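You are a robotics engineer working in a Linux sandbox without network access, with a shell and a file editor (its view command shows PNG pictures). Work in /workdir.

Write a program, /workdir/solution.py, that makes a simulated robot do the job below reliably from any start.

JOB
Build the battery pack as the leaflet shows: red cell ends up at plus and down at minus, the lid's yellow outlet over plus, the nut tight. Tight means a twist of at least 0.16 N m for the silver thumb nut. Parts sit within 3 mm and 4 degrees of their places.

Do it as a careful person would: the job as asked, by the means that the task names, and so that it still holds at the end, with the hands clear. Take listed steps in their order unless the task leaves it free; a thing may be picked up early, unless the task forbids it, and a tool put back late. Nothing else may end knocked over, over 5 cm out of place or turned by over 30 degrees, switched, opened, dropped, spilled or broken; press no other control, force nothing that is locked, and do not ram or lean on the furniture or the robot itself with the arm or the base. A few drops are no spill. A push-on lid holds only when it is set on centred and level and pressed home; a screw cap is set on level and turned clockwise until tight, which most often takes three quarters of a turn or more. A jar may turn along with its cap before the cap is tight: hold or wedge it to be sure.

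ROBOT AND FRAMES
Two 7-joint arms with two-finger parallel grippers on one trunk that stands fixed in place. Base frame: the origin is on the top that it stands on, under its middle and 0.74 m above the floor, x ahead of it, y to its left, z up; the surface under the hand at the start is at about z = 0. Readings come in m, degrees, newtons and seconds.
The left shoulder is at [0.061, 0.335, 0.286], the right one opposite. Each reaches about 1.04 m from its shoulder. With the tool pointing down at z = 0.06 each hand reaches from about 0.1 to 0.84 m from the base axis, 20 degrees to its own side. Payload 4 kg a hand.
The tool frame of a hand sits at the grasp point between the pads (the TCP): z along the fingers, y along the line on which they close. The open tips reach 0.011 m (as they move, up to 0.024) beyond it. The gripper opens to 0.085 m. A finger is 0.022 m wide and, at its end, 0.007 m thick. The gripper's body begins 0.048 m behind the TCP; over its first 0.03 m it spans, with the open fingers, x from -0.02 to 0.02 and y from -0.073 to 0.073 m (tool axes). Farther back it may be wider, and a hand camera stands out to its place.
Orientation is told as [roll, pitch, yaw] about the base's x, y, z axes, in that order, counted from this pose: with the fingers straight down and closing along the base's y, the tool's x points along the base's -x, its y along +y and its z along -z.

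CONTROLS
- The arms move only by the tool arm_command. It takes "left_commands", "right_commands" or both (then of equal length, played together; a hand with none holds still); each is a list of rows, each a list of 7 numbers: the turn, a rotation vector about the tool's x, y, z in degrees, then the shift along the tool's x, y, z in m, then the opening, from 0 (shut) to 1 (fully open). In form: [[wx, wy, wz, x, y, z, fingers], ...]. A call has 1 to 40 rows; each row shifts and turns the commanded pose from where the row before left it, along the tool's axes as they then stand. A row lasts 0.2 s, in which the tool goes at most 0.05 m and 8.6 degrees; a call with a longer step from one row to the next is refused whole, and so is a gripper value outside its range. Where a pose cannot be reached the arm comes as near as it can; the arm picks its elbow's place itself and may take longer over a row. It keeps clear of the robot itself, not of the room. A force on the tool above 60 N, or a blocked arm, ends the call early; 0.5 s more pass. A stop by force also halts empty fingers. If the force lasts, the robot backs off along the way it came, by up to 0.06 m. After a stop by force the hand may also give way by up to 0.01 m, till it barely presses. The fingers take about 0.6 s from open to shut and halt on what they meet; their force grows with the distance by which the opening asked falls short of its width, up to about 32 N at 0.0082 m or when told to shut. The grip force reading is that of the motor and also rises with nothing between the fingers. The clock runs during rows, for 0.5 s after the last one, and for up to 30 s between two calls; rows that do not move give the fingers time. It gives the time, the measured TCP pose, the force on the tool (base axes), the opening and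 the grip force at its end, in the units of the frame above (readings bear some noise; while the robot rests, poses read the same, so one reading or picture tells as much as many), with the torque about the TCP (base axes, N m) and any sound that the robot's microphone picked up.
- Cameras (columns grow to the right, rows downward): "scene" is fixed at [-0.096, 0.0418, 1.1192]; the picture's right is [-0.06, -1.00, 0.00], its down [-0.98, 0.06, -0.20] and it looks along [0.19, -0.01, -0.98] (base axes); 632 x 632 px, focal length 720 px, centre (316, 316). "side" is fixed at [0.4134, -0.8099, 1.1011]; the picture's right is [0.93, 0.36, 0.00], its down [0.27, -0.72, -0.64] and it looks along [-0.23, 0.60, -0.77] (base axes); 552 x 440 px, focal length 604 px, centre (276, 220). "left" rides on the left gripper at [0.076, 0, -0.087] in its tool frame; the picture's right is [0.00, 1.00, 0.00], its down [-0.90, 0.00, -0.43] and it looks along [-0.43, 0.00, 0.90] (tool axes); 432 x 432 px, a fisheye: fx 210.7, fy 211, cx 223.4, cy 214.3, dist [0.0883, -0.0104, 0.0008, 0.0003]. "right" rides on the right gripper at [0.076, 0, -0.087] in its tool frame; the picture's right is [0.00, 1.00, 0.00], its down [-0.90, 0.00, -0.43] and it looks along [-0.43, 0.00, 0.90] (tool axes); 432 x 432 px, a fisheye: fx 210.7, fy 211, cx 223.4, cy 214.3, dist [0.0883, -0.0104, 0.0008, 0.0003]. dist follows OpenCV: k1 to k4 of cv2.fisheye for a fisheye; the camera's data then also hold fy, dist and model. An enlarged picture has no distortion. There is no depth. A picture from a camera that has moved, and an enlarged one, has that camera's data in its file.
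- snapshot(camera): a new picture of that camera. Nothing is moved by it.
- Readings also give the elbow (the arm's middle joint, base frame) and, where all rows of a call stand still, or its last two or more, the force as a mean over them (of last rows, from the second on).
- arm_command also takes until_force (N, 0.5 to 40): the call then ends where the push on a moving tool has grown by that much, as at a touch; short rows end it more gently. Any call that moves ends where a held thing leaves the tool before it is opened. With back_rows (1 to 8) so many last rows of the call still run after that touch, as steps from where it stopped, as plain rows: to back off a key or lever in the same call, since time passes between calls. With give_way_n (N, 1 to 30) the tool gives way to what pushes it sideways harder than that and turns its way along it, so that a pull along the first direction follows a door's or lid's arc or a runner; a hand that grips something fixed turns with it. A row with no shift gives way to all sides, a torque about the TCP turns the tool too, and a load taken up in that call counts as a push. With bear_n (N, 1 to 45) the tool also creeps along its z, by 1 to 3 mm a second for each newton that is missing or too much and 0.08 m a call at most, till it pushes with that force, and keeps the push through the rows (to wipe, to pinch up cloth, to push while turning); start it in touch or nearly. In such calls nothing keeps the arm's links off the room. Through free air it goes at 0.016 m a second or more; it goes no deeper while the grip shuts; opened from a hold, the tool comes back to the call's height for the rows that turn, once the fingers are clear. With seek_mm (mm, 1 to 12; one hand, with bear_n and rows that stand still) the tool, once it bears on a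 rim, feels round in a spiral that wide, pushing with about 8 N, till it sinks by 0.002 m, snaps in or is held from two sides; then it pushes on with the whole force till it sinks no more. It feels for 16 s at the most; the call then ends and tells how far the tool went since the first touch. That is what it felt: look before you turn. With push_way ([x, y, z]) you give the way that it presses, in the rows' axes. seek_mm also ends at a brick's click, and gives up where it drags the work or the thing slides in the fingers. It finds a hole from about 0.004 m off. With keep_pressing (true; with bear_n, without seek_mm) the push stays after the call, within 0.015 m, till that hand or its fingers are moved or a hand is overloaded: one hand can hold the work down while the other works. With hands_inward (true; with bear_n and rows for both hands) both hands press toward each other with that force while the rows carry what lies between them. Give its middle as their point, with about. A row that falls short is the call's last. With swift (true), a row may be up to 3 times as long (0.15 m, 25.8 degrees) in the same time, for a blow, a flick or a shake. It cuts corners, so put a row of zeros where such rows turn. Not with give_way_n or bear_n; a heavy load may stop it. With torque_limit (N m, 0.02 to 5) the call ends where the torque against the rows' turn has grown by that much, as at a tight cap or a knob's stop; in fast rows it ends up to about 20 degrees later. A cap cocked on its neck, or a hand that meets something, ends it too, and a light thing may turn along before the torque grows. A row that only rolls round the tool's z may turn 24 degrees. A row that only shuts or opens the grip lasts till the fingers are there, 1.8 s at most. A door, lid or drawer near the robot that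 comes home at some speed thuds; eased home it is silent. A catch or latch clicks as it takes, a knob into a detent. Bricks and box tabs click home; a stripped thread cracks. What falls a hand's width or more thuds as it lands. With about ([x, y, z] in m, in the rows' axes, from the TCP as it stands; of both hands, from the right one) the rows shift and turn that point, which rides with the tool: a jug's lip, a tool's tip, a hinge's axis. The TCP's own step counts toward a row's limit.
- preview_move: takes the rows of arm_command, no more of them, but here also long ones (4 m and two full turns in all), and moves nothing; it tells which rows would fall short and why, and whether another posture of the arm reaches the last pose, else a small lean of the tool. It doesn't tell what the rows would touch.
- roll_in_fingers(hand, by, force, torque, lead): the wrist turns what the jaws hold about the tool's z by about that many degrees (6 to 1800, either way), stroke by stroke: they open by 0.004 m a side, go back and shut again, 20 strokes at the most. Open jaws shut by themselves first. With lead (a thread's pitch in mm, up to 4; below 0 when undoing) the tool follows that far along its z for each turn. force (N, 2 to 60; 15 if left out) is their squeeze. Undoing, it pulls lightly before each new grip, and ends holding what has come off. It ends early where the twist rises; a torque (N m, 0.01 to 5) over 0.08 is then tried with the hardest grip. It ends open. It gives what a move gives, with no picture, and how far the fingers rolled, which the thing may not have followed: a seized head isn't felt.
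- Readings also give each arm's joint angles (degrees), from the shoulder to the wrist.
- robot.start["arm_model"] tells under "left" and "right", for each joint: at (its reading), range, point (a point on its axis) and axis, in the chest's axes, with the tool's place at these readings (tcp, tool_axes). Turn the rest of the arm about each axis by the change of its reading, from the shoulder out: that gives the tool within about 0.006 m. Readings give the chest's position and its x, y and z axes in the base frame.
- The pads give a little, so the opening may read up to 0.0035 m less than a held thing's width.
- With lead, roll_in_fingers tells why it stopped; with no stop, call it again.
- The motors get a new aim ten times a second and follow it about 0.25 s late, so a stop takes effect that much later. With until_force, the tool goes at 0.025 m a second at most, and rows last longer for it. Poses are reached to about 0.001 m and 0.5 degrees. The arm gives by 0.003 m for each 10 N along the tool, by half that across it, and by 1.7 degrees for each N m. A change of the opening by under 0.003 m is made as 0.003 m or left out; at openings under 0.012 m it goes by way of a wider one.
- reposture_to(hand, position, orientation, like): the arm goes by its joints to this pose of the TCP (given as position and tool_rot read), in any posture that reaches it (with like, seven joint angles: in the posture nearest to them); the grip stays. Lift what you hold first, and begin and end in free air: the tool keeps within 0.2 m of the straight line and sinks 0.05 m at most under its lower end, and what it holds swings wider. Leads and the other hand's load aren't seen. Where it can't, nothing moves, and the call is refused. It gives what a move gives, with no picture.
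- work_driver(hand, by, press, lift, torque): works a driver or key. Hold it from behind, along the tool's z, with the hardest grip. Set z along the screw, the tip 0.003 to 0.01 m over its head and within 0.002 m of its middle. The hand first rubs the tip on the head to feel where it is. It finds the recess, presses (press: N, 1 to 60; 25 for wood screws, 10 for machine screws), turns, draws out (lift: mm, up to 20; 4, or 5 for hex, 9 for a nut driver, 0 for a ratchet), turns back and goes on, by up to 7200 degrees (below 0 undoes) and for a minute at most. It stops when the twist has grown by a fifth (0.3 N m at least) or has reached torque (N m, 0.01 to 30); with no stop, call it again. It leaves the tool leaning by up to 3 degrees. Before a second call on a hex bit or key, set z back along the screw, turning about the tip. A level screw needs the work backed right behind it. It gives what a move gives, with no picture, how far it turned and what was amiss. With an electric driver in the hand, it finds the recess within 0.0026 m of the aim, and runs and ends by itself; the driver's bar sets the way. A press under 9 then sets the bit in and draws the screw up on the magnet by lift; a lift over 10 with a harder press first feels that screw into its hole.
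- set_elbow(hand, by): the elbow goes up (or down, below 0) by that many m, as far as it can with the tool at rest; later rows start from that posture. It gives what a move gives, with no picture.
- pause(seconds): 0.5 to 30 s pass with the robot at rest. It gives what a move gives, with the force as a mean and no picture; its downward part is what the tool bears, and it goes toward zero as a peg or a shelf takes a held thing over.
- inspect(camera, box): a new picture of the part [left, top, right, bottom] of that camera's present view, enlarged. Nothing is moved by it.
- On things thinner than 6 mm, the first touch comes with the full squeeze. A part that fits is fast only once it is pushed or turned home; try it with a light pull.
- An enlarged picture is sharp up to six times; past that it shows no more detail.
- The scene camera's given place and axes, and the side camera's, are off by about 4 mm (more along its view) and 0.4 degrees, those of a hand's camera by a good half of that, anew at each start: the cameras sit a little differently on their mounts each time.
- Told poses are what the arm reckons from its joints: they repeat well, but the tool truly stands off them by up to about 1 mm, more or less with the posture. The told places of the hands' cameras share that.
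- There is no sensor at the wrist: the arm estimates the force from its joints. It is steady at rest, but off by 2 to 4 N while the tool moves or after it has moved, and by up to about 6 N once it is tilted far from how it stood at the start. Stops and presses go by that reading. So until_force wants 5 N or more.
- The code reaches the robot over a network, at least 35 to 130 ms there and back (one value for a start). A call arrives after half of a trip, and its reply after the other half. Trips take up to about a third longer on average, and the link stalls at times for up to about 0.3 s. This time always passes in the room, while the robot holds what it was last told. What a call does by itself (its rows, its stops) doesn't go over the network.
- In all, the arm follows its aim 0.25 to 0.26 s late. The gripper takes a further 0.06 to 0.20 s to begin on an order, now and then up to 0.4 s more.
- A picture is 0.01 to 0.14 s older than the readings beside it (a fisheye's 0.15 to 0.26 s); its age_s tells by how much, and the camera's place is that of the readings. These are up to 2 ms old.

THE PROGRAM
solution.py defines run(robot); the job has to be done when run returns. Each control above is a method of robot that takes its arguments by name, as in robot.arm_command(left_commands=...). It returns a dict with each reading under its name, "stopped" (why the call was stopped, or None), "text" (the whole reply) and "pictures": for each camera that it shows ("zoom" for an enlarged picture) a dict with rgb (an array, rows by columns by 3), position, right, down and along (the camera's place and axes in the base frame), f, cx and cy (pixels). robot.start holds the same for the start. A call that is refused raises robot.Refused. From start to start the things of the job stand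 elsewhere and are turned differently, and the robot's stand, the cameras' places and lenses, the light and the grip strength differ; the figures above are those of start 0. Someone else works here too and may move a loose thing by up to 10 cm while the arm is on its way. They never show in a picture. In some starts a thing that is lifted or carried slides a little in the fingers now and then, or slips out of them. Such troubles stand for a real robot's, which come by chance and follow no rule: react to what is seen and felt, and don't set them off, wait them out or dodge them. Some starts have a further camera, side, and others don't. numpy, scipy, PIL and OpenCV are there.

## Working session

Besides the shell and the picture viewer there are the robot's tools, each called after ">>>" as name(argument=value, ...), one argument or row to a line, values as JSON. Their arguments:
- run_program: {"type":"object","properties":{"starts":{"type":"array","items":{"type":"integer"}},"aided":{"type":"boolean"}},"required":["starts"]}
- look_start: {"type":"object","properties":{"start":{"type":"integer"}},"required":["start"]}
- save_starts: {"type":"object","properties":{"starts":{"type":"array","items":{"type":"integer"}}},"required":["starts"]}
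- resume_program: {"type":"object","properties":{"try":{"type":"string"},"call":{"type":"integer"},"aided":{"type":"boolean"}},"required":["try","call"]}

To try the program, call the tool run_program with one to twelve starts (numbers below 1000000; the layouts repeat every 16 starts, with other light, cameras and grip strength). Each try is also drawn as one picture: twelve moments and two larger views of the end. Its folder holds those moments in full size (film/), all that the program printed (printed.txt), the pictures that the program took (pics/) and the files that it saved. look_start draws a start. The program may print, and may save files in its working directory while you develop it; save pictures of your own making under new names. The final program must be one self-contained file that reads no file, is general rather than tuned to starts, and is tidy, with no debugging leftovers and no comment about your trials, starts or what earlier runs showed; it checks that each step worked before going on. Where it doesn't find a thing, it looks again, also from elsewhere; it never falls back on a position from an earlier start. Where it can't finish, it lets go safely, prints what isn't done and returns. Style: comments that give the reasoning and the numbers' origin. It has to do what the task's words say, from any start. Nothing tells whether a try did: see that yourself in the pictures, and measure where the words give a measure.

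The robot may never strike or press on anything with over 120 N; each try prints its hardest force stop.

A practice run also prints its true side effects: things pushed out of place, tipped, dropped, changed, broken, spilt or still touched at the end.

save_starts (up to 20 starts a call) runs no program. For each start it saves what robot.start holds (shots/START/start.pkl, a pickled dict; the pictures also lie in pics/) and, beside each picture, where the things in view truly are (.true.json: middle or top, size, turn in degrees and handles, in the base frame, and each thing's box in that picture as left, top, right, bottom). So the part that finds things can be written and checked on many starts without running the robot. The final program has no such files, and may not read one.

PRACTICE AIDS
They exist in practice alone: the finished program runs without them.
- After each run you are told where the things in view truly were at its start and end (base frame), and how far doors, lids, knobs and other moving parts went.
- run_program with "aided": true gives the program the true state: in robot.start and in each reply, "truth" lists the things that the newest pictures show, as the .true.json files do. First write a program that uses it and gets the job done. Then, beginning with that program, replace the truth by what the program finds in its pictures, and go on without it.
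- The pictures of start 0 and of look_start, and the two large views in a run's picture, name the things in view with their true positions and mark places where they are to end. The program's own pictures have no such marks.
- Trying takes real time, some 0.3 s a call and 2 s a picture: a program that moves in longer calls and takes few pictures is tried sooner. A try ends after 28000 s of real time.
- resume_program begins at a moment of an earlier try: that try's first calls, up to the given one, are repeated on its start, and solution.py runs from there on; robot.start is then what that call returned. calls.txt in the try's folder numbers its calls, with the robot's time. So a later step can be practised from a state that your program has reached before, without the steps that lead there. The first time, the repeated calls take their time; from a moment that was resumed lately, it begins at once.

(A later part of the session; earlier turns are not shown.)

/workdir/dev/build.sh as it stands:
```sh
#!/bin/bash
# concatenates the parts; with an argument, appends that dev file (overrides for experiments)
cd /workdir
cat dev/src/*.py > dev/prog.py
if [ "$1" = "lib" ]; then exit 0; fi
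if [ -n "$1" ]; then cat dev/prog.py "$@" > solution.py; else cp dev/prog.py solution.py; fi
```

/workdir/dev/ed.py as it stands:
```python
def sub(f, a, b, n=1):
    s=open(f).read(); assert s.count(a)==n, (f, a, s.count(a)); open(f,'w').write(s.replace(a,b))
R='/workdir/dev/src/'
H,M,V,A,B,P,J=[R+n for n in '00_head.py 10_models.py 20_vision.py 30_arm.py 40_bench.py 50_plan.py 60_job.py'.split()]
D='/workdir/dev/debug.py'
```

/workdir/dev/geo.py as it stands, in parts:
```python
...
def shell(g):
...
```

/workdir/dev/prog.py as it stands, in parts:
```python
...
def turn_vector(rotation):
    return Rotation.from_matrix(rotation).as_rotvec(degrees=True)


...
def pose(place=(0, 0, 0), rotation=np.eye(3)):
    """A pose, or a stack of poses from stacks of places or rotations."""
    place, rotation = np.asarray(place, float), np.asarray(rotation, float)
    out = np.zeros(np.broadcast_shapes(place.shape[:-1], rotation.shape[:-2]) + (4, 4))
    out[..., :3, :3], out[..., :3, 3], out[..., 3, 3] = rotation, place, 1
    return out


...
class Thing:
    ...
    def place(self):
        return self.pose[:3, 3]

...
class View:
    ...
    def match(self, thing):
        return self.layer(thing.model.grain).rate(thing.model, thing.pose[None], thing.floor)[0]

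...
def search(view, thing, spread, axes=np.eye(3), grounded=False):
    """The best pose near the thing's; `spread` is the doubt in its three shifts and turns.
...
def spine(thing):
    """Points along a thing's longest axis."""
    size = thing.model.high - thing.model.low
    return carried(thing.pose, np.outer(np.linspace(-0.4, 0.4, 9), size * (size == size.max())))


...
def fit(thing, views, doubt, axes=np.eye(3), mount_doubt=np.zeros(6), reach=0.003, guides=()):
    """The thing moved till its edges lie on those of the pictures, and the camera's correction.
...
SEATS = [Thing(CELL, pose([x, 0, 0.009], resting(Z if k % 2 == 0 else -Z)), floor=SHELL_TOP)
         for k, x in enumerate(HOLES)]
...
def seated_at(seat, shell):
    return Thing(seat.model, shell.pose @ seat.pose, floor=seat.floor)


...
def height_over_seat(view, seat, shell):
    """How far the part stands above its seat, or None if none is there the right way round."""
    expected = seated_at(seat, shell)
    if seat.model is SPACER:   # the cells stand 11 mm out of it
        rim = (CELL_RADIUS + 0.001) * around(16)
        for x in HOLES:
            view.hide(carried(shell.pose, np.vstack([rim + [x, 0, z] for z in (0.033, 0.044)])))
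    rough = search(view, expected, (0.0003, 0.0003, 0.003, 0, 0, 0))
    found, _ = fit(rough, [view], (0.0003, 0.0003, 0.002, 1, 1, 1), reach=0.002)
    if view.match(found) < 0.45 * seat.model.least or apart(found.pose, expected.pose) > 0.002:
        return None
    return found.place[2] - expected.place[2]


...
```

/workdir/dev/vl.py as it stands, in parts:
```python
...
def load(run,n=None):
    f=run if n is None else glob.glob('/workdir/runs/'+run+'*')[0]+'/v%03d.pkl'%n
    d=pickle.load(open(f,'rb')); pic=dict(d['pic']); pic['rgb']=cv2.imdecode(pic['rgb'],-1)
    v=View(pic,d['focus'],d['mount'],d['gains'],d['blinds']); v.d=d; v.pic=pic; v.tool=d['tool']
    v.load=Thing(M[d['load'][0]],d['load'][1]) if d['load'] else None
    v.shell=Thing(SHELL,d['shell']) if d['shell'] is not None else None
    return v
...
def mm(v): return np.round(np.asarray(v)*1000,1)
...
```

View /workdir/view/a.png

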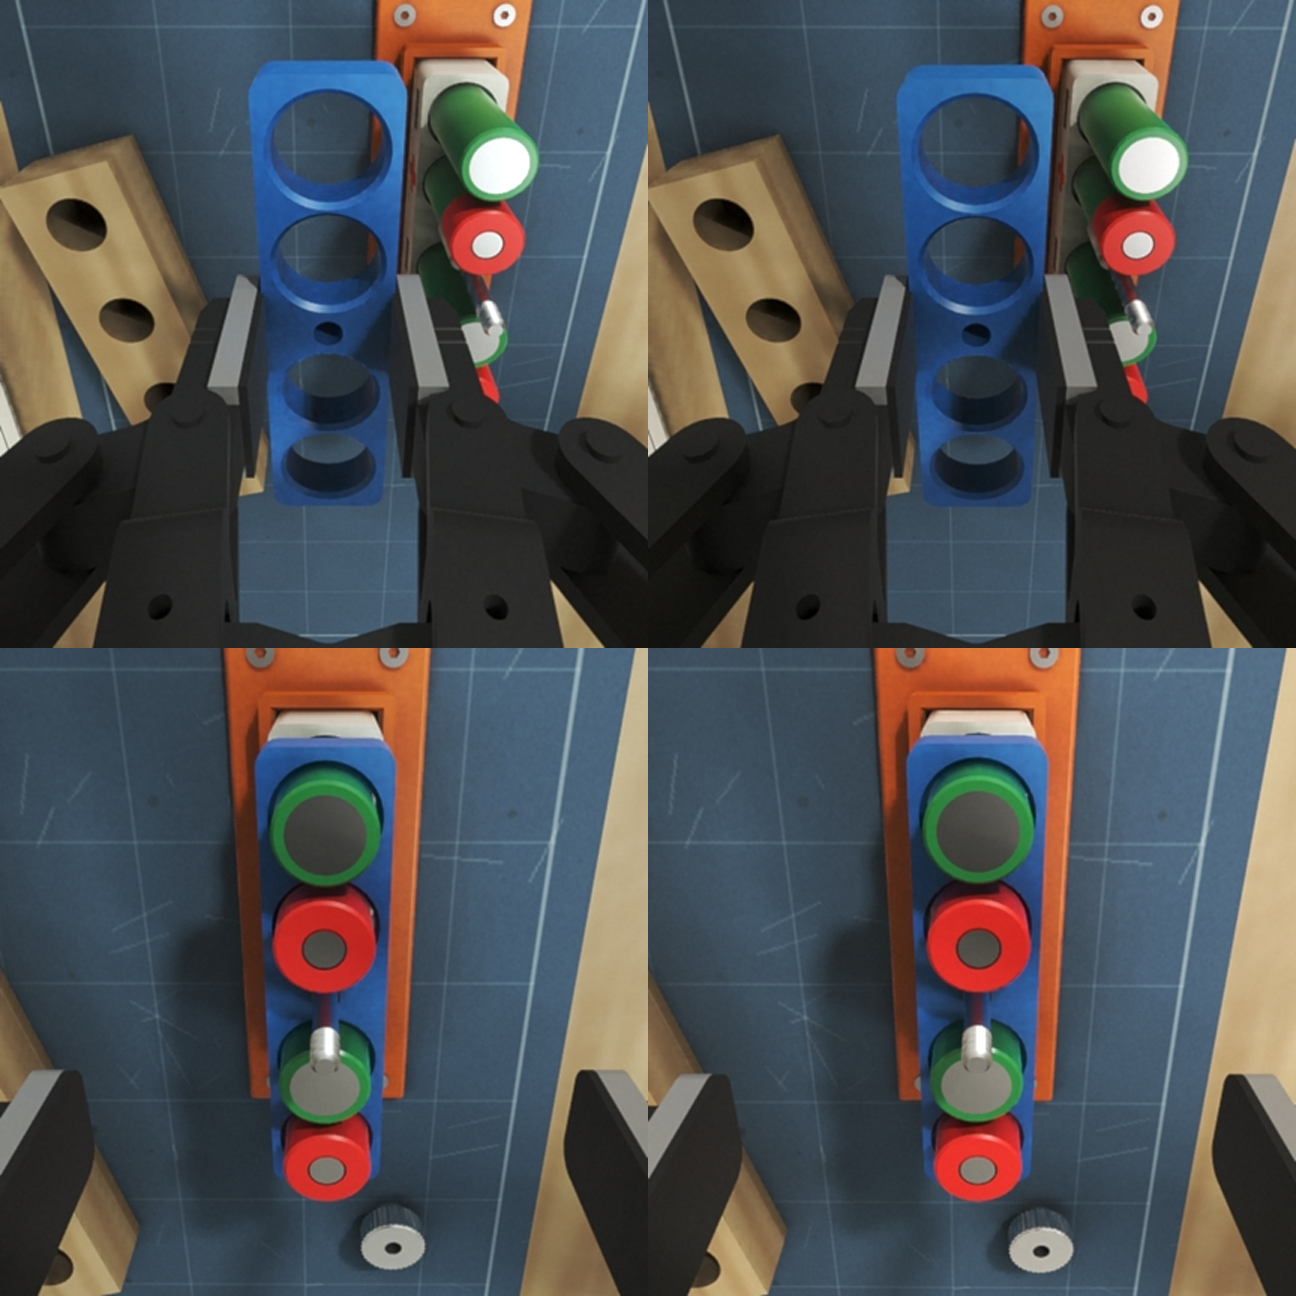

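```bash
cd /workdir && python3 - <<'E'
import sys; sys.path.insert(0,'dev')
from ed import *
sub(J,'''    """How far the part stands above its seat, or None if none is there the right way round."""
    expected = seated_at(seat, shell)
''','''    """How far the part's higher end stands above its seat, or None if none is there the right way round."""
    expected, axes = seated_at(seat, shell), shell.pose[:3, :3]
''')
sub(J,'''    rough = search(view, expected, (0.0003, 0.0003, 0.003, 0, 0, 0))
    found, _ = fit(rough, [view], (0.0003, 0.0003, 0.002, 1, 1, 1), reach=0.002)
''','''    play = 0 if seat.model.is_round else 1   # a bar can rock and turn a little on the post
    rough = search(view, expected, (0.0003, 0.0003, 0.003, 0, 2 * play, play), axes)
    found, _ = fit(rough, [view], (0.0003, 0.0003, 0.002, 1, 1 + play, 1), axes, reach=0.002)
''')
sub(J,'''    return found.place[2] - expected.place[2]
''','''    return (spine(found) - spine(expected))[:, 2].max() if play else found.place[2] - expected.place[2]
''')
E
dev/build.sh lib; cat > dev/s1.py <<'E'
from vl import *
import subprocess, prog
L=subprocess.run("grep -H -E 'seat v[0-9]* (spacer|lid)' /workdir/runs/02*/log.txt",shell=True,capture_output=True,text=True).stdout.strip().split('\n')
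F=prog.fit; last=[]
def fit2(*a,**k):
    r=F(*a,**k); last[:]=[a[0],r[0]]; return r
prog.fit=fit2
for l in L:
    run=l.split('/')[3]; n=int(re.search(r'seat v(\d+)',l).group(1)); seat=SEATS[4 if ' spacer ' in l else 5]
    v=load('/workdir/runs/%s/v%03d.pkl'%(run,n))
    h=height_over_seat(v,seat,v.shell); f=last[1]; e=seated_at(seat,v.shell)
    print(run,n,seat.model.name,'h',None if h is None else round(h*1000,1),'m %.2f %.2f'%(last[0].match,v.match(f)),mm(f.place-e.place),np.round(turn_vector(e.pose[:3,:3].T@f.pose[:3,:3]),1),l.split('|')[-1])
E
cd dev && python3 s1.py
```

```text
020_start1 34 spacer h 0.2 m 0.56 0.52 [ 0.  -0.3  0. ] [-0.5  0.3  0. ]  true [0.299, 0.02, 0.062] tilt 0 yaw -90.0
020_start1 37 lid h None m 0.03 0.01 [ 0.4 -0.7  3.1] [-0.1 -1.2 -0.4]  true [0.392, -0.136, 0.011] tilt 0 yaw -40.0
020_start1 42 lid h -0.1 m 0.76 0.66 [ 0.1 -0.  -0.2] [ 0.  -0.1  0.1]  true [0.299, 0.02, 0.083] tilt 0 yaw -90.0
020_start11 40 spacer h 1.5 m 0.63 0.59 [-0.1 -0.5  0.9] [-0.2  0.8  0.1]  true [0.299, -0.08, 0.062] tilt 0 yaw -90.0
020_start11 44 lid h -0.1 m 0.84 0.75 [ 0.1  0.4 -0.2] [-0.2  0.1  0.2]  true [0.299, -0.08, 0.083] tilt 0 yaw -90.0
020_start3 30 spacer h 0.2 m 0.61 0.59 [-0.1 -0.4  0.2] [-0.2 -0.1 -0.2]  true [0.199, -0.58, 0.062] tilt 0 yaw -90.0
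020_start3 35 lid h None m 0.06 0.03 [-0.5  0.5  2. ] [0.1 1.6 0.4]  true [0.302, -0.602, 0.011] tilt 0 yaw 78.0
020_start3 41 lid h -0.2 m 0.81 0.70 [ 0.2 -0.  -0.2] [-0.  -0.  -0.1]  true [0.199, -0.58, 0.083] tilt 0 yaw -90.0
020_start8 30 spacer h -0.1 m 0.62 0.59 [ 0.4  0.2 -0.4] [0.1 0.3 0.2]  true [0.299, -0.53, 0.062] tilt 0 yaw -90.0
020_start8 34 lid h -0.5 m 0.79 0.66 [-0.2  0.2 -0.6] [ 0.1 -0.1  0.1]  true [0.299, -0.53, 0.083] tilt 0 yaw -90.0
024_start16 33 spacer h None m 0.00 0.00 [ 0.3  0.1 -0.7] [-0.3 -0.6 -0.1]  true [0.139, -0.21, 0.006] tilt 0 yaw -99.0
024_start16 38 spacer h 0.7 m 0.53 0.47 [-0.1  0.1  0.2] [-0.2  0.7 -0. ]  true [0.199, 0.02, 0.062] tilt 0 yaw -90.0
024_start16 42 lid h -0.2 m 0.79 0.65 [ 0.2  0.2 -0.2] [ 0.3  0.  -0. ]  true [0.199, 0.02, 0.083] tilt 0 yaw -90.0
024_start23 34 spacer h -0.2 m 0.63 0.58 [-0.4 -0.  -0.4] [-0.1 -0.2 -0.1]  true [0.298, 0.02, 0.062] tilt 0 yaw -90.0
024_start23 38 lid h -0.2 m 0.79 0.73 [-0.1 -0.3 -0.3] [ 0.1 -0.2 -0.3]  true [0.299, 0.02, 0.083] tilt 0 yaw -90.0
024_start26 34 spacer h -0.1 m 0.51 0.51 [-0.4 -0.2 -0.2] [-0.2 -0.2 -0.2]  true [0.249, -0.031, 0.062] tilt 0 yaw -90.0
024_start26 37 lid h None m 0.04 0.01 [-0.   0.2 -1.5] [0.5 3.2 2.1]  true [0.352, -0.004, 0.008] tilt 175 yaw -60.0
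024_start26 41 lid h None m 0.04 0.02 [-0.   0.1 -7.6] [ 0.1 -4.  -0.9]  true [0.351, -0.003, 0.008] tilt 175 yaw -58.0
024_start26 45 lid h None m 0.04 0.02 [  0.2  -0.3 -11.7] [-0.5 -7.3  3.6]  true [0.353, -0.002, 0.008] tilt 175 yaw -58.0
024_start26 48 lid h None m 0.03 0.01 [-0.5 -0.5  4. ] [ 0.6  1.7 -0.6]  true [0.353, -0.002, 0.008] tilt 175 yaw -58.0
024_start26 52 lid h None m 0.03 0.01 [-0.3 -0.2  3.6] [ 0.8 -1.8 -0.5]  true [0.423, -0.036, 0.008] tilt 175 yaw -89.0
024_start26 56 lid h None m 0.03 0.01 [ -0.2   0.4 -10.9] [-0.6  2.3 -1. ]  true [0.423, -0.036, 0.008] tilt 175 yaw -89.0
024_start26 60 lid h None m 0.03 0.01 [ -0.   -0.2 -11.8] [ 0.7  2.1 -1.7]  true [0.423, -0.036, 0.008] tilt 175 yaw -89.0
024_start26 64 lid h None m 0.04 0.02 [  0.2   0.2 -12.1] [ 0.1  3.7 -1.6]  true [0.423, -0.036, 0.008] tilt 175 yaw -89.0
024_start26 68 lid h None m 0.02 0.01 [-0.4 -1.   6.3] [ 0.5  4.5 -1.1]  true [0.423, -0.036, 0.008] tilt 175 yaw -89.0
024_start26 72 lid h None m 0.03 0.01 [  0.    0.2 -12.4] [-0.3  4.  -1.5]  true [0.423, -0.036, 0.008] tilt 175 yaw -89.0
024_start26 76 lid h None m 0.02 0.00 [  0.2   0.4 -12.3] [-1.2  4.1  0.2]  true [0.423, -0.036, 0.008] tilt 175 yaw -89.0
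024_start26 80 lid h None m 0.03 0.01 [ -0.1  -0.3 -12. ] [ 0.8  2.6 -1.5]  true [0.423, -0.036, 0.008] tilt 175 yaw -89.0
024_start28 43 spacer h None m 0.00 0.00 [-0.1  0.   2.5] [-0.2  2.8  1.7]  true [0.238, -0.142, 0.006] tilt 0 yaw -101.0
024_start28 48 spacer h -0.1 m 0.38 0.25 [ 0.1  0.4 -0.2] [ 0.4 -0.2 -0.5]  true [0.299, 0.02, 0.062] tilt 0 yaw -90.0
024_start28 52 lid h -0.2 m 0.65 0.64 [-0.1  0.  -0.3] [ 0.3 -0.1 -0.4]  true [0.299, 0.02, 0.083] tilt 0 yaw -90.0
024_start31 38 spacer h 0.5 m 0.54 0.52 [-0.4  0.1  0.1] [-0.4  0.5 -0.2]  true [0.298, 0.02, 0.062] tilt 0 yaw -90.0
024_start31 42 lid h 3.3 m 0.59 0.58 [ 0.7 -0.2  2.1] [-1.8 -1.5 -0.4]  true [0.298, 0.021, 0.083] tilt 0 yaw -90.0
025_start26 3 lid h None m 0.03 0.01 [ 0.2 -0.1  0.6] [ 0.5 -5.4  1.3]  true [0.352, -0.004, 0.008] tilt 175 yaw -60.0
025_start26 11 lid h -0.1 m 0.82 0.77 [-0.2 -0.2 -0.4] [-0.1  0.3  0. ]  true [0.249, -0.03, 0.083] tilt 0 yaw -90.0
026_start16 42 spacer h None m 0.00 0.00 [-0.   0.1  0. ] [-0.1 -0.7 -0.1]  true [0.07, -0.128, 0.006] tilt 180 yaw -51.0
026_start16 47 spacer h 0.4 m 0.57 0.53 [-0.2 -0.6  0.1] [ 0.   0.4 -0.3]  true [0.199, 0.02, 0.062] tilt 180 yaw -90.0
026_start16 50 lid h None m 0.10 0.06 [-0.3  0.   2.7] [ 0.4 -3.4  1.5]  true [0.289, -0.117, 0.011] tilt 0 yaw -158.0
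026_start16 55 lid h 0.2 m 0.81 0.73 [-0.2 -0.5  0.1] [ 0.2 -0.1 -0.2]  true [0.198, 0.02, 0.083] tilt 0 yaw -90.0
026_start22 48 spacer h None m 0.00 0.00 [-0.2  0.2  5.5] [-0.6 -5.9 -1.7]  true [0.303, -0.626, 0.006] tilt 0 yaw -129.0
026_start22 53 spacer h 1.1 m 0.61 0.56 [-0.4  0.1  0.5] [-0.6  0.8 -0.1]  true [0.249, -0.529, 0.062] tilt 0 yaw -90.0
026_start22 56 lid h None m 0.06 0.03 [-0.  -0.   2.6] [-0.  -2.  -1.2]  true [0.338, -0.7, 0.011] tilt 0 yaw -77.0
026_start22 61 lid h -0.2 m 0.82 0.74 [ 0.   0.  -0.4] [ 0.3 -0.2  0. ]  true [0.249, -0.53, 0.083] tilt 0 yaw -90.0
026_start30 34 spacer h None m 0.00 0.00 [-0.3  0.  -0.3] [ 0.1 -2.  -0.2]  true [0.133, -0.668, 0.006] tilt 0 yaw -49.0
026_start30 39 spacer h 1.7 m 0.54 0.52 [ 0.4 -0.1  0.9] [ 0.3  1.1 -0. ]  true [0.2, -0.58, 0.062] tilt 0 yaw -90.0
026_start30 42 lid h None m 0.08 0.06 [  1.3   0.1 -12.4] [0.8 0.7 1.1]  true [0.282, -0.684, 0.011] tilt 0 yaw -70.0
026_start30 46 lid h None m 0.09 0.08 [  0.4   0.2 -16.2] [ 1.7 -2.6 -0. ]  true [0.353, -0.65, 0.011] tilt 0 yaw -56.0
026_start30 51 lid h 0.1 m 0.82 0.71 [ 0.3 -0.1  0. ] [0.1 0.1 0. ]  true [0.199, -0.58, 0.083] tilt 0 yaw -90.0
026_start35 80 spacer h None m 0.00 0.00 [ 0.2 -0.  -1.1] [0.2 1.  0. ]  true [0.085, -0.642, 0.006] tilt 0 yaw -113.0
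026_start35 85 spacer h 0.7 m 0.57 0.56 [ 0.3 -0.4  0.3] [0.2 0.5 0.1]  true [0.199, -0.58, 0.062] tilt 0 yaw -90.0
026_start35 88 lid h None m 0.05 0.02 [ -0.1   0.1 -10.1] [ 0.7  1.5 -1.2]  true [0.279, -0.587, 0.011] tilt 0 yaw 43.0
026_start35 94 lid h None m 0.10 0.07 [-0.7 -1.1 -1.8] [ 0.2 -6.7  2.1]  true [0.279, -0.587, 0.011] tilt 0 yaw 43.0
026_start35 101 lid h -0.2 m 0.83 0.70 [ 0.  -0.6 -0.4] [ 0.3 -0.2  0.3]  true [0.199, -0.58, 0.083] tilt 0 yaw -90.0
026_start42 41 spacer h None m 0.05 0.03 [ 1.5  0.1 -1.8] [-0.3  2.   0.3]  true [0.263, -0.137, 0.008] tilt 9 yaw -143.0
026_start42 47 spacer h None m 0.25 0.16 [ 0.3  0.4 -0. ] [ 0.5 -3.8  0.5]  true [0.249, -0.03, 0.062] tilt 4 yaw -90.0
026_start42 48 spacer h None m 0.25 0.16 [0.3 0.4 0. ] [ 0.5 -3.6  0.5]  true [0.249, -0.03, 0.062] tilt 4 yaw -90.0
026_start42 54 spacer h None m 0.19 0.15 [0.2 0.4 0.4] [ 0.9 -4.2  0.4]  true [0.249, -0.03, 0.062] tilt 4 yaw -90.0
026_start42 95 spacer h None m 0.13 0.09 [ 0.1 -0.1 -0.4] [0.5 2.7 1.9]  true [0.249, -0.03, 0.062] tilt 4 yaw -90.0
026_start42 136 spacer h -1.6 m 0.19 0.19 [-0.1  1.2 -1.7] [ 0.  -0.2  0.5]  true [0.249, -0.03, 0.062] tilt 4 yaw -90.0
026_start42 140 lid h None m 0.04 0.03 [  0.6   0.5 -14.6] [-0.   0.3  0.5]  true [0.336, -0.019, 0.011] tilt 0 yaw 73.0
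026_start42 145 lid h 0.0 m 0.72 0.60 [ 0.4  0.6 -0.1] [0.4 0.2 0.1]  true [0.249, -0.03, 0.083] tilt 0 yaw -90.0
028_start102 34 spacer h 0.7 m 0.48 0.48 [ 0.1 -0.6  0.1] [0.  0.8 0.3]  true [0.249, -0.53, 0.062] tilt 0 yaw -90.0
028_start102 38 lid h 0.4 m 0.72 0.61 [ 0.1 -0.5  0. ] [ 0.2 -0.5  0.2]  true [0.249, -0.53, 0.083] tilt 0 yaw -90.0
028_start35 39 spacer h -0.4 m 0.62 0.56 [-0.  -0.2 -0.5] [ 0.2 -0.2  0.3]  true [0.199, -0.58, 0.062] tilt 0 yaw -90.0
028_start35 42 lid h None m 0.12 0.11 [ 0.6  0.7 -0.1] [-0.  -3.1 -0.5]  true [0.312, -0.603, 0.014] tilt 90 yaw 41.0
028_start35 48 lid h None m 0.10 0.07 [ 0.8 -0.3 -6.7] [  0.7 -10.5  -0.7]  true [0.312, -0.603, 0.014] tilt 90 yaw 41.0
028_start35 54 lid h None m 0.02 0.01 [0.2 0.  1.1] [-0.8 -4.7 -1.2]  true [0.312, -0.603, 0.014] tilt 90 yaw 41.0
028_start35 66 lid h -0.3 m 0.83 0.72 [ 0.1 -0.2 -0.5] [ 0.3 -0.2  0.3]  true [0.199, -0.58, 0.083] tilt 0 yaw -90.0
```

```bash
cd /workdir; ls; ls dev dev/src; wc -l dev/src/*; cat dev/build.sh; cat dev/src/00_head.py dev/src/10_models.py
```

```text
dev
pics
runs
shots
solution.py
start0
view
dev:
__pycache__
build.sh
col.py
debug.py
ed.py
g3.py
geo.py
geo2.py
kin.py
mc.py
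mc2.sh
mcd.py
n1.py
n2.py
n3.py
notight.py
pk.py
prog.py
q1.py
q2.py
q3.py
q4.py
res.py
s1.py
sheet.py
short.py
src
src_v1
src_v2
src_v3
t1.py
t2.py
t3.py
t4.py
t5.py
t6.py
t7.py
u1.py
u2.py
vl.py
vs.py
x_drop.py
x_n1.py
x_n2.py
x_nut.py
x_rp.py
x_rp2.py
xlib.py

dev/src:
00_head.py
10_models.py
20_vision.py
30_arm.py
40_bench.py
50_plan.py
60_job.py
   86 dev/src/00_head.py
  232 dev/src/10_models.py
  421 dev/src/20_vision.py
  385 dev/src/30_arm.py
  124 dev/src/40_bench.py
  251 dev/src/50_plan.py
  463 dev/src/60_job.py
 1962 total
#!/bin/bash
# concatenates the parts; with an argument, appends that dev file (overrides for experiments)
cd /workdir
cat dev/src/*.py > dev/prog.py
if [ "$1" = "lib" ]; then exit 0; fi
if [ -n "$1" ]; then cat dev/prog.py "$@" > solution.py; else cp dev/prog.py solution.py; fi
"""Build the battery pack: four cells, the spacer, the lid and the thumb nut.

Each part is found by fitting a model of it to the pictures, looked at again
from close by, gripped, measured in the fingers and only then set in. A part
that has fallen over, or cannot be taken straight, is first set down the right
way up on a free spot. Lengths are in metres and angles in degrees; a pose is a
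4 x 4 matrix, in the base frame unless it says otherwise.
"""
import dataclasses
import functools
import heapq
import itertools

import cv2
import numpy as np
from scipy.optimize import least_squares
from scipy.spatial.transform import Rotation

# ------------------------------------------------------------------ geometry

X, Y, Z = np.eye(3)
norm = np.linalg.norm
inv = np.linalg.inv


def unit(v):
    return v / (norm(v, axis=-1, keepdims=True) + 1e-12)


def turn(axis, degrees):
    """The rotation by so many degrees (one number or several) about a unit axis."""
    return Rotation.from_rotvec(np.multiply.outer(degrees, axis), degrees=True).as_matrix()


def turn_vector(rotation):
    return Rotation.from_matrix(rotation).as_rotvec(degrees=True)


def angle(a, b):
    return np.degrees(np.arctan2(norm(np.cross(a, b)), a @ b))


def swing(a, b):
    """The least rotation that takes direction a to direction b."""
    return turn(unit(np.cross(a, b)), angle(a, b))


def wrapped(degrees):
    return (degrees + 180) % 360 - 180


def pose(place=(0, 0, 0), rotation=np.eye(3)):
    """A pose, or a stack of poses from stacks of places or rotations."""
    place, rotation = np.asarray(place, float), np.asarray(rotation, float)
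    out = np.zeros(np.broadcast_shapes(place.shape[:-1], rotation.shape[:-2]) + (4, 4))
    out[..., :3, :3], out[..., :3, 3], out[..., 3, 3] = rotation, place, 1
    return out


def carried(frame, points):
    return np.asarray(points) @ frame[:3, :3].T + frame[:3, 3]


def shifted(frame, by):
    return pose(by) @ frame


def nudged(frame, step, axes=np.eye(3)):
    """The pose shifted by step[:3] and turned about its origin by step[3:], in the given axes."""
    rotation = Rotation.from_rotvec(step[..., 3:] @ axes.T, degrees=True).as_matrix()
    return pose(frame[:3, 3] + step[..., :3] @ axes.T, rotation @ frame[:3, :3])


def bearing(v):
    return np.degrees(np.arctan2(v[1], v[0]))


def apart(a, b):
    """The level distance between two poses."""
    return norm(a[:2, 3] - b[:2, 3])


def corners(low, high):
    return np.array(list(itertools.product(*zip(low, high))), float)


# -------------------------------------------------------------------- models
# Sizes are those of the parts, as measured in enlarged pictures. A model's
# origin is the middle of its main body, and z points up in the finished pack.

COLOURS = ("red", "green", "blue", "yellow", "orange", "black", "grey", "silver", "white", "wood")

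CELL_RADIUS, CELL_HALF = 0.0105, 0.035
BAR_HALF_LENGTH, BAR_HALF_WIDTH = 0.0565, 0.014   # shell, spacer and lid share one outline
HOLES = (0.042, 0.0175, -0.0175, -0.042)          # along the row, from the outer plus
SHELL_TOP, SHELL_FOOT, POST_TOP = 0.034, 0.004, 0.094
RACK_TOP, RACK_HOLES = 0.030, (-0.069, -0.023, 0.023, 0.069)
LEAFLET_LEAN = 30


def steps(half, spacing):
    """The middles of equal pieces of -half..half, each about `spacing` long."""
    count = max(1, round(2 * half / spacing))
    return ((np.arange(count) + 0.5) / count * 2 - 1) * half


def around(count):
    return turn(Z, (np.arange(count) + 0.5) * 360 / count) @ X


class Model:
    """What a thing looks like (coloured spots and edge points) and how it can lie.

    A round model is always rolled about its z till its x faces the camera, so
    that its outline runs along its +y and -y sides.
    """

    def __init__(self, name, keys, low, high, least=0.4, is_round=False, spacing=0.004, grain=0.001):
        self.name, self.keys, self.is_round = name, keys, is_round   # keys: its telling colours
        self.least = least   # the match from which it is believed; plain things need a higher one
        self.spacing, self.grain = spacing, grain   # of its points; of the pixels it is sought in
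        self.low, self.high = np.array(low), np.array(high)
        self.spots = np.empty((0, 8))    # point, normal, weight, colour
        self.edges = np.empty((0, 13))   # point, tangent, the two faces' normals, length
        self.rests = []                  # (its direction that points up, its origin's height)

    def paint(self, colour, points, normals, area):
        rows = np.empty((len(points), 8))
        rows[:, :3], rows[:, 3:6] = points, normals
        rows[:, 6:] = area / len(points), COLOURS.index(colour)
        self.spots = np.vstack([self.spots, rows])

    def trace(self, points, tangents, face, other_face, length):
        rows = np.empty((len(points), 13))
        rows[:, :3], rows[:, 3:6], rows[:, 6:9], rows[:, 9:12] = points, tangents, face, other_face
        rows[:, 12] = length / len(points)
        self.edges = np.vstack([self.edges, rows])

    def patch(self, colour, middle, u, v, normal, stress=1.0, holes=()):
        """A rectangle middle +- u +- v, less round holes given as (x, radius)."""
        spacing = 1.5 * self.spacing
        points = np.array([middle + a * unit(u) + b * unit(v)
                           for a in steps(norm(u), spacing) for b in steps(norm(v), spacing)])
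        area = 4 * norm(u) * norm(v) * stress / len(points)
        for x, radius in holes:
            points = points[np.hypot(points[:, 0] - x, points[:, 1]) > radius + 0.001]
        self.paint(colour, points, normal, area * len(points))

    def block(self, colour, middle, half, stress=1.0, holes=(), rounding=0.003):
        """A box with rounded corners; the holes run through it along z."""
        for i, j, k in ((0, 1, 2), (1, 2, 0), (2, 0, 1)):
            a, b, c = np.eye(3)[[i, j, k]]
            for side in (-1, 1):
                self.patch(colour, middle + side * half[k] * c, half[i] * a, half[j] * b,
                           side * c, stress, holes if k == 2 else ())
            if k < 2:
                along = steps(half[k] - rounding, self.spacing)
                for s, t in itertools.product((-1, 1), repeat=2):
                    line = middle + s * half[i] * a + t * half[j] * b + np.outer(along, c)
                    self.trace(line, c, s * a, t * b, 2 * half[k])

    def rim(self, middle, radius, normal, outer=False, stress=1.0):
        """A circle in a face; an outer rim also shows from the side."""
        out = around(int(np.clip(2 * np.pi * radius / self.spacing * 1.5, 12, 24)))
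        self.trace(middle + radius * out, np.cross(Z, out), normal, out if outer else normal,
                   2 * np.pi * radius * stress)

    def ring(self, colour, middle, inner, outer, normal, stress=1.0):
        self.paint(colour, middle + (inner + outer) / 2 * around(10), normal,
                   np.pi * (outer ** 2 - inner ** 2) * stress)

    def mantle(self, colour, radius, z0, z1, stress=1.0):
        """The half of a cylinder's side that faces the camera, with its outline."""
        middle, half = (z0 + z1) / 2, (z1 - z0) / 2
        out = turn(Z, np.array([-50.0, -17, 17, 50])) @ X
        for z in middle + steps(half, 0.008):
            self.paint(colour, radius * out + z * Z, out, 2.5 * radius * min(0.008, 2 * half) * stress)
        for side in (-1, 1):
            line = side * radius * Y + np.outer(middle + steps(half, self.spacing), Z)
            self.trace(line, Z, unit(side * Y + 2 * X), unit(side * Y - 2 * X), 2 * half)


def cell_model():
    """z points to the red end, which has a 14 mm band and the smaller metal disc."""
    r, h = CELL_RADIUS, CELL_HALF
    m = Model("cell", ("green", "red"), (-r, -r, -h), (r, r, h), is_round=True)
    m.mantle("green", r, -h, h - 0.014)
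    m.mantle("red", r, h - 0.014, h, stress=2)
    m.ring("red", h * Z, 0.005, r, Z, stress=2)
    m.ring("green", -h * Z, 0.008, r, -Z, stress=2)
    m.ring("silver", -h * Z, 0, 0.008, -Z, stress=0.5)
    for side, disc in ((1, 0.0043), (-1, 0.008)):
        m.rim(side * (h - 0.0005) * Z, r + 0.0001, side * Z, outer=True)
        m.rim(side * h * Z, disc, side * Z)
    out = around(20)
    m.trace((h - 0.014) * Z + r * out, np.cross(Z, out), out, out, 2 * np.pi * r)
    m.rests = [(Z, h), (-Z, h), (X, r)]
    return m


def spacer_model():
    half = np.array([BAR_HALF_LENGTH, BAR_HALF_WIDTH, 0.0055])
    m = Model("spacer", ("blue",), -half, half)
    m.block("blue", np.zeros(3), half, holes=[(x, 0.0115) for x in HOLES] + [(0, 0.003)])
    for side in (-1, 1):
        for x in HOLES:
            m.rim([x, 0, side * half[2]], 0.0117, side * Z)
        m.rim(side * half[2] * Z, 0.00315, side * Z)
    m.rests = [(Z, half[2]), (Y, half[1]), (X, half[0])]
    return m


def lid_model():
    """x points to the yellow outlet."""
    half = np.array([BAR_HALF_LENGTH, BAR_HALF_WIDTH, 0.007])
    m = Model("lid", ("grey",), -half, half + 0.008 * Z, 0.5)
    m.block("grey", np.zeros(3), half)
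    # Nothing dark shows at the outlet, nor on the white lettering.
    x, y, z = m.spots[:, :3].T
    m.spots = m.spots[(m.spots[:, 5] < 0.5) | ((x < 0.036) & ((x > -0.018) | (abs(y) > 0.004)))]
    m.block("yellow", np.array([0.047, 0, 0.011]), np.array([0.004, 0.008, 0.004]),
            stress=5, rounding=0.001)
    m.spots = m.spots[(m.spots[:, 2] < 0) | (m.spots[:, 5] > -0.5)]
    for side in (-1, 1):
        m.rim(side * half[2] * Z, 0.0032, side * Z, stress=2)
    for x in HOLES:   # the pockets for the cells, black on black
        m.rim([x, 0, -half[2]], 0.0108, -Z, stress=0.3)
    # Upside down it rests on the outlet and the far end: 8 mm over 100 mm.
    m.rests = [(Z, half[2]), (turn(Y, -4.5) @ -Z, 0.0115), (Y, half[1]), (-Y, half[1]),
               (X, half[0]), (-X, half[0])]
    return m


def nut_model():
    """A knurled disc with a boss underneath."""
    r, boss, hole = 0.0123, 0.007, 0.00325
    top, under, foot = 0.0055, -0.0045, -0.0105
    m = Model("nut", ("silver",), (-r, -r, foot), (r, r, top), 0.7, is_round=True, spacing=0.003, grain=0.0007)
    m.ring("silver", top * Z, 0.004, 0.008, Z)
    m.ring("silver", top * Z, 0.008, r, Z)
    m.ring("black", top * Z, 0, 0.002, Z, stress=6)
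    m.ring("silver", under * Z, boss, r, -Z)
    m.ring("silver", foot * Z, hole, boss, -Z)
    m.ring("black", foot * Z, 0, 0.002, -Z, stress=6)
    m.mantle("silver", r, under, top)
    m.rim((top - 0.0003) * Z, r, Z, outer=True)
    m.rim(under * Z, r - 0.0002, -Z, outer=True, stress=0.5)
    m.rim(top * Z, hole, Z, stress=2)
    m.rim(foot * Z, boss, -Z)
    m.rim(foot * Z, hole, -Z, stress=2)
    # It can also lie on the edges of boss and disc together.
    m.rests = [(Z, -foot), (-Z, top), (X, r), (turn(Y, 48) @ Z, 0.0122)]
    return m


def shell_model():
    """The origin is the middle of the top face; an orange plate holds it."""
    low, high = (-BAR_HALF_LENGTH, -BAR_HALF_WIDTH, SHELL_FOOT - SHELL_TOP), (BAR_HALF_LENGTH, BAR_HALF_WIDTH, 0)
    m = Model("shell", ("orange",), low, high)
    m.patch("white", np.zeros(3), BAR_HALF_LENGTH * X, BAR_HALF_WIDTH * Y, Z,
            holes=[(x, 0.011) for x in HOLES] + [(0, 0.005)])
    for x in HOLES:   # the lower edge of the chamfer shows best
        m.rim([x, 0, -0.0013], 0.0108, Z)
    for side in (-1, 1):
        m.trace(side * BAR_HALF_WIDTH * Y + np.outer(steps(0.052, 0.004), X), X, -side * Y, -side * Y, 0.1)
        m.trace(side * BAR_HALF_LENGTH * X + np.outer(steps(0.010, 0.004), Y), Y, -side * X, -side * X, 0.02)
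        m.patch("orange", [side * 0.069, 0, low[2]], 0.006 * X, 0.012 * Y, Z)
        m.patch("orange", [0, side * 0.021, low[2]], 0.06 * X, 0.003 * Y, Z, stress=0.5)
    m.rests = [(Z, SHELL_TOP)]
    return m


def rack_model():
    half = np.array([0.09, 0.022, RACK_TOP / 2])
    m = Model("rack", ("wood",), -half, half, 0.55, spacing=0.005)
    m.block("wood", np.zeros(3), half, holes=[(x, 0.012) for x in RACK_HOLES])
    for x in RACK_HOLES:
        m.rim([x, 0, half[2]], 0.011, Z)
    m.rests = [(Z, half[2])]
    return m


def leaflet_model():
    """The origin is the middle of the printed face; what props it up lies behind, in -z."""
    half = np.array([0.21, 0.1485, 0.0005])
    m = Model("leaflet", ("white",), (-0.21, -0.1485, -0.16), half, spacing=0.015, grain=0.004)
    m.patch("white", np.zeros(3), half[0] * X, half[1] * Y, Z, stress=0.05)
    for side in (-1, 1):   # the margins are blank
        m.patch("white", side * 0.205 * X, 0.004 * X, half[1] * Y, Z)
        m.trace(side * half[0] * X + np.outer(steps(half[1], 0.012), Y), Y, Z, unit(side * X - 9 * Z), 0.3)
    m.patch("white", -0.144 * Y, half[0] * X, 0.004 * Y, Z)
    m.trace(-half[1] * Y + np.outer(steps(half[0], 0.012), X), X, Z, unit(-Y - 9 * Z), 0.6)
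    m.rests = [(turn(X, LEAFLET_LEAN - 90) @ Z, 0.132)]
    return m


CELL, SPACER, LID, NUT = cell_model(), spacer_model(), lid_model(), nut_model()
SHELL, RACK, LEAFLET = shell_model(), rack_model(), leaflet_model()
OUTLET = Model("outlet", ("yellow",), (0, 0, 0), (0.008, 0.016, 0.008))


@dataclasses.dataclass(eq=False)
class Thing:
    model: Model
    pose: np.ndarray
    match: float = 1.0    # how well its picture agreed with the model, 0 to 1
    floor: float = -1.0   # the height under which a hole hides it

    @property
    def place(self):
        return self.pose[:3, 3]

    @property
    def up(self):
        """Its own direction that now points up."""
        return self.pose[2, :3]
```

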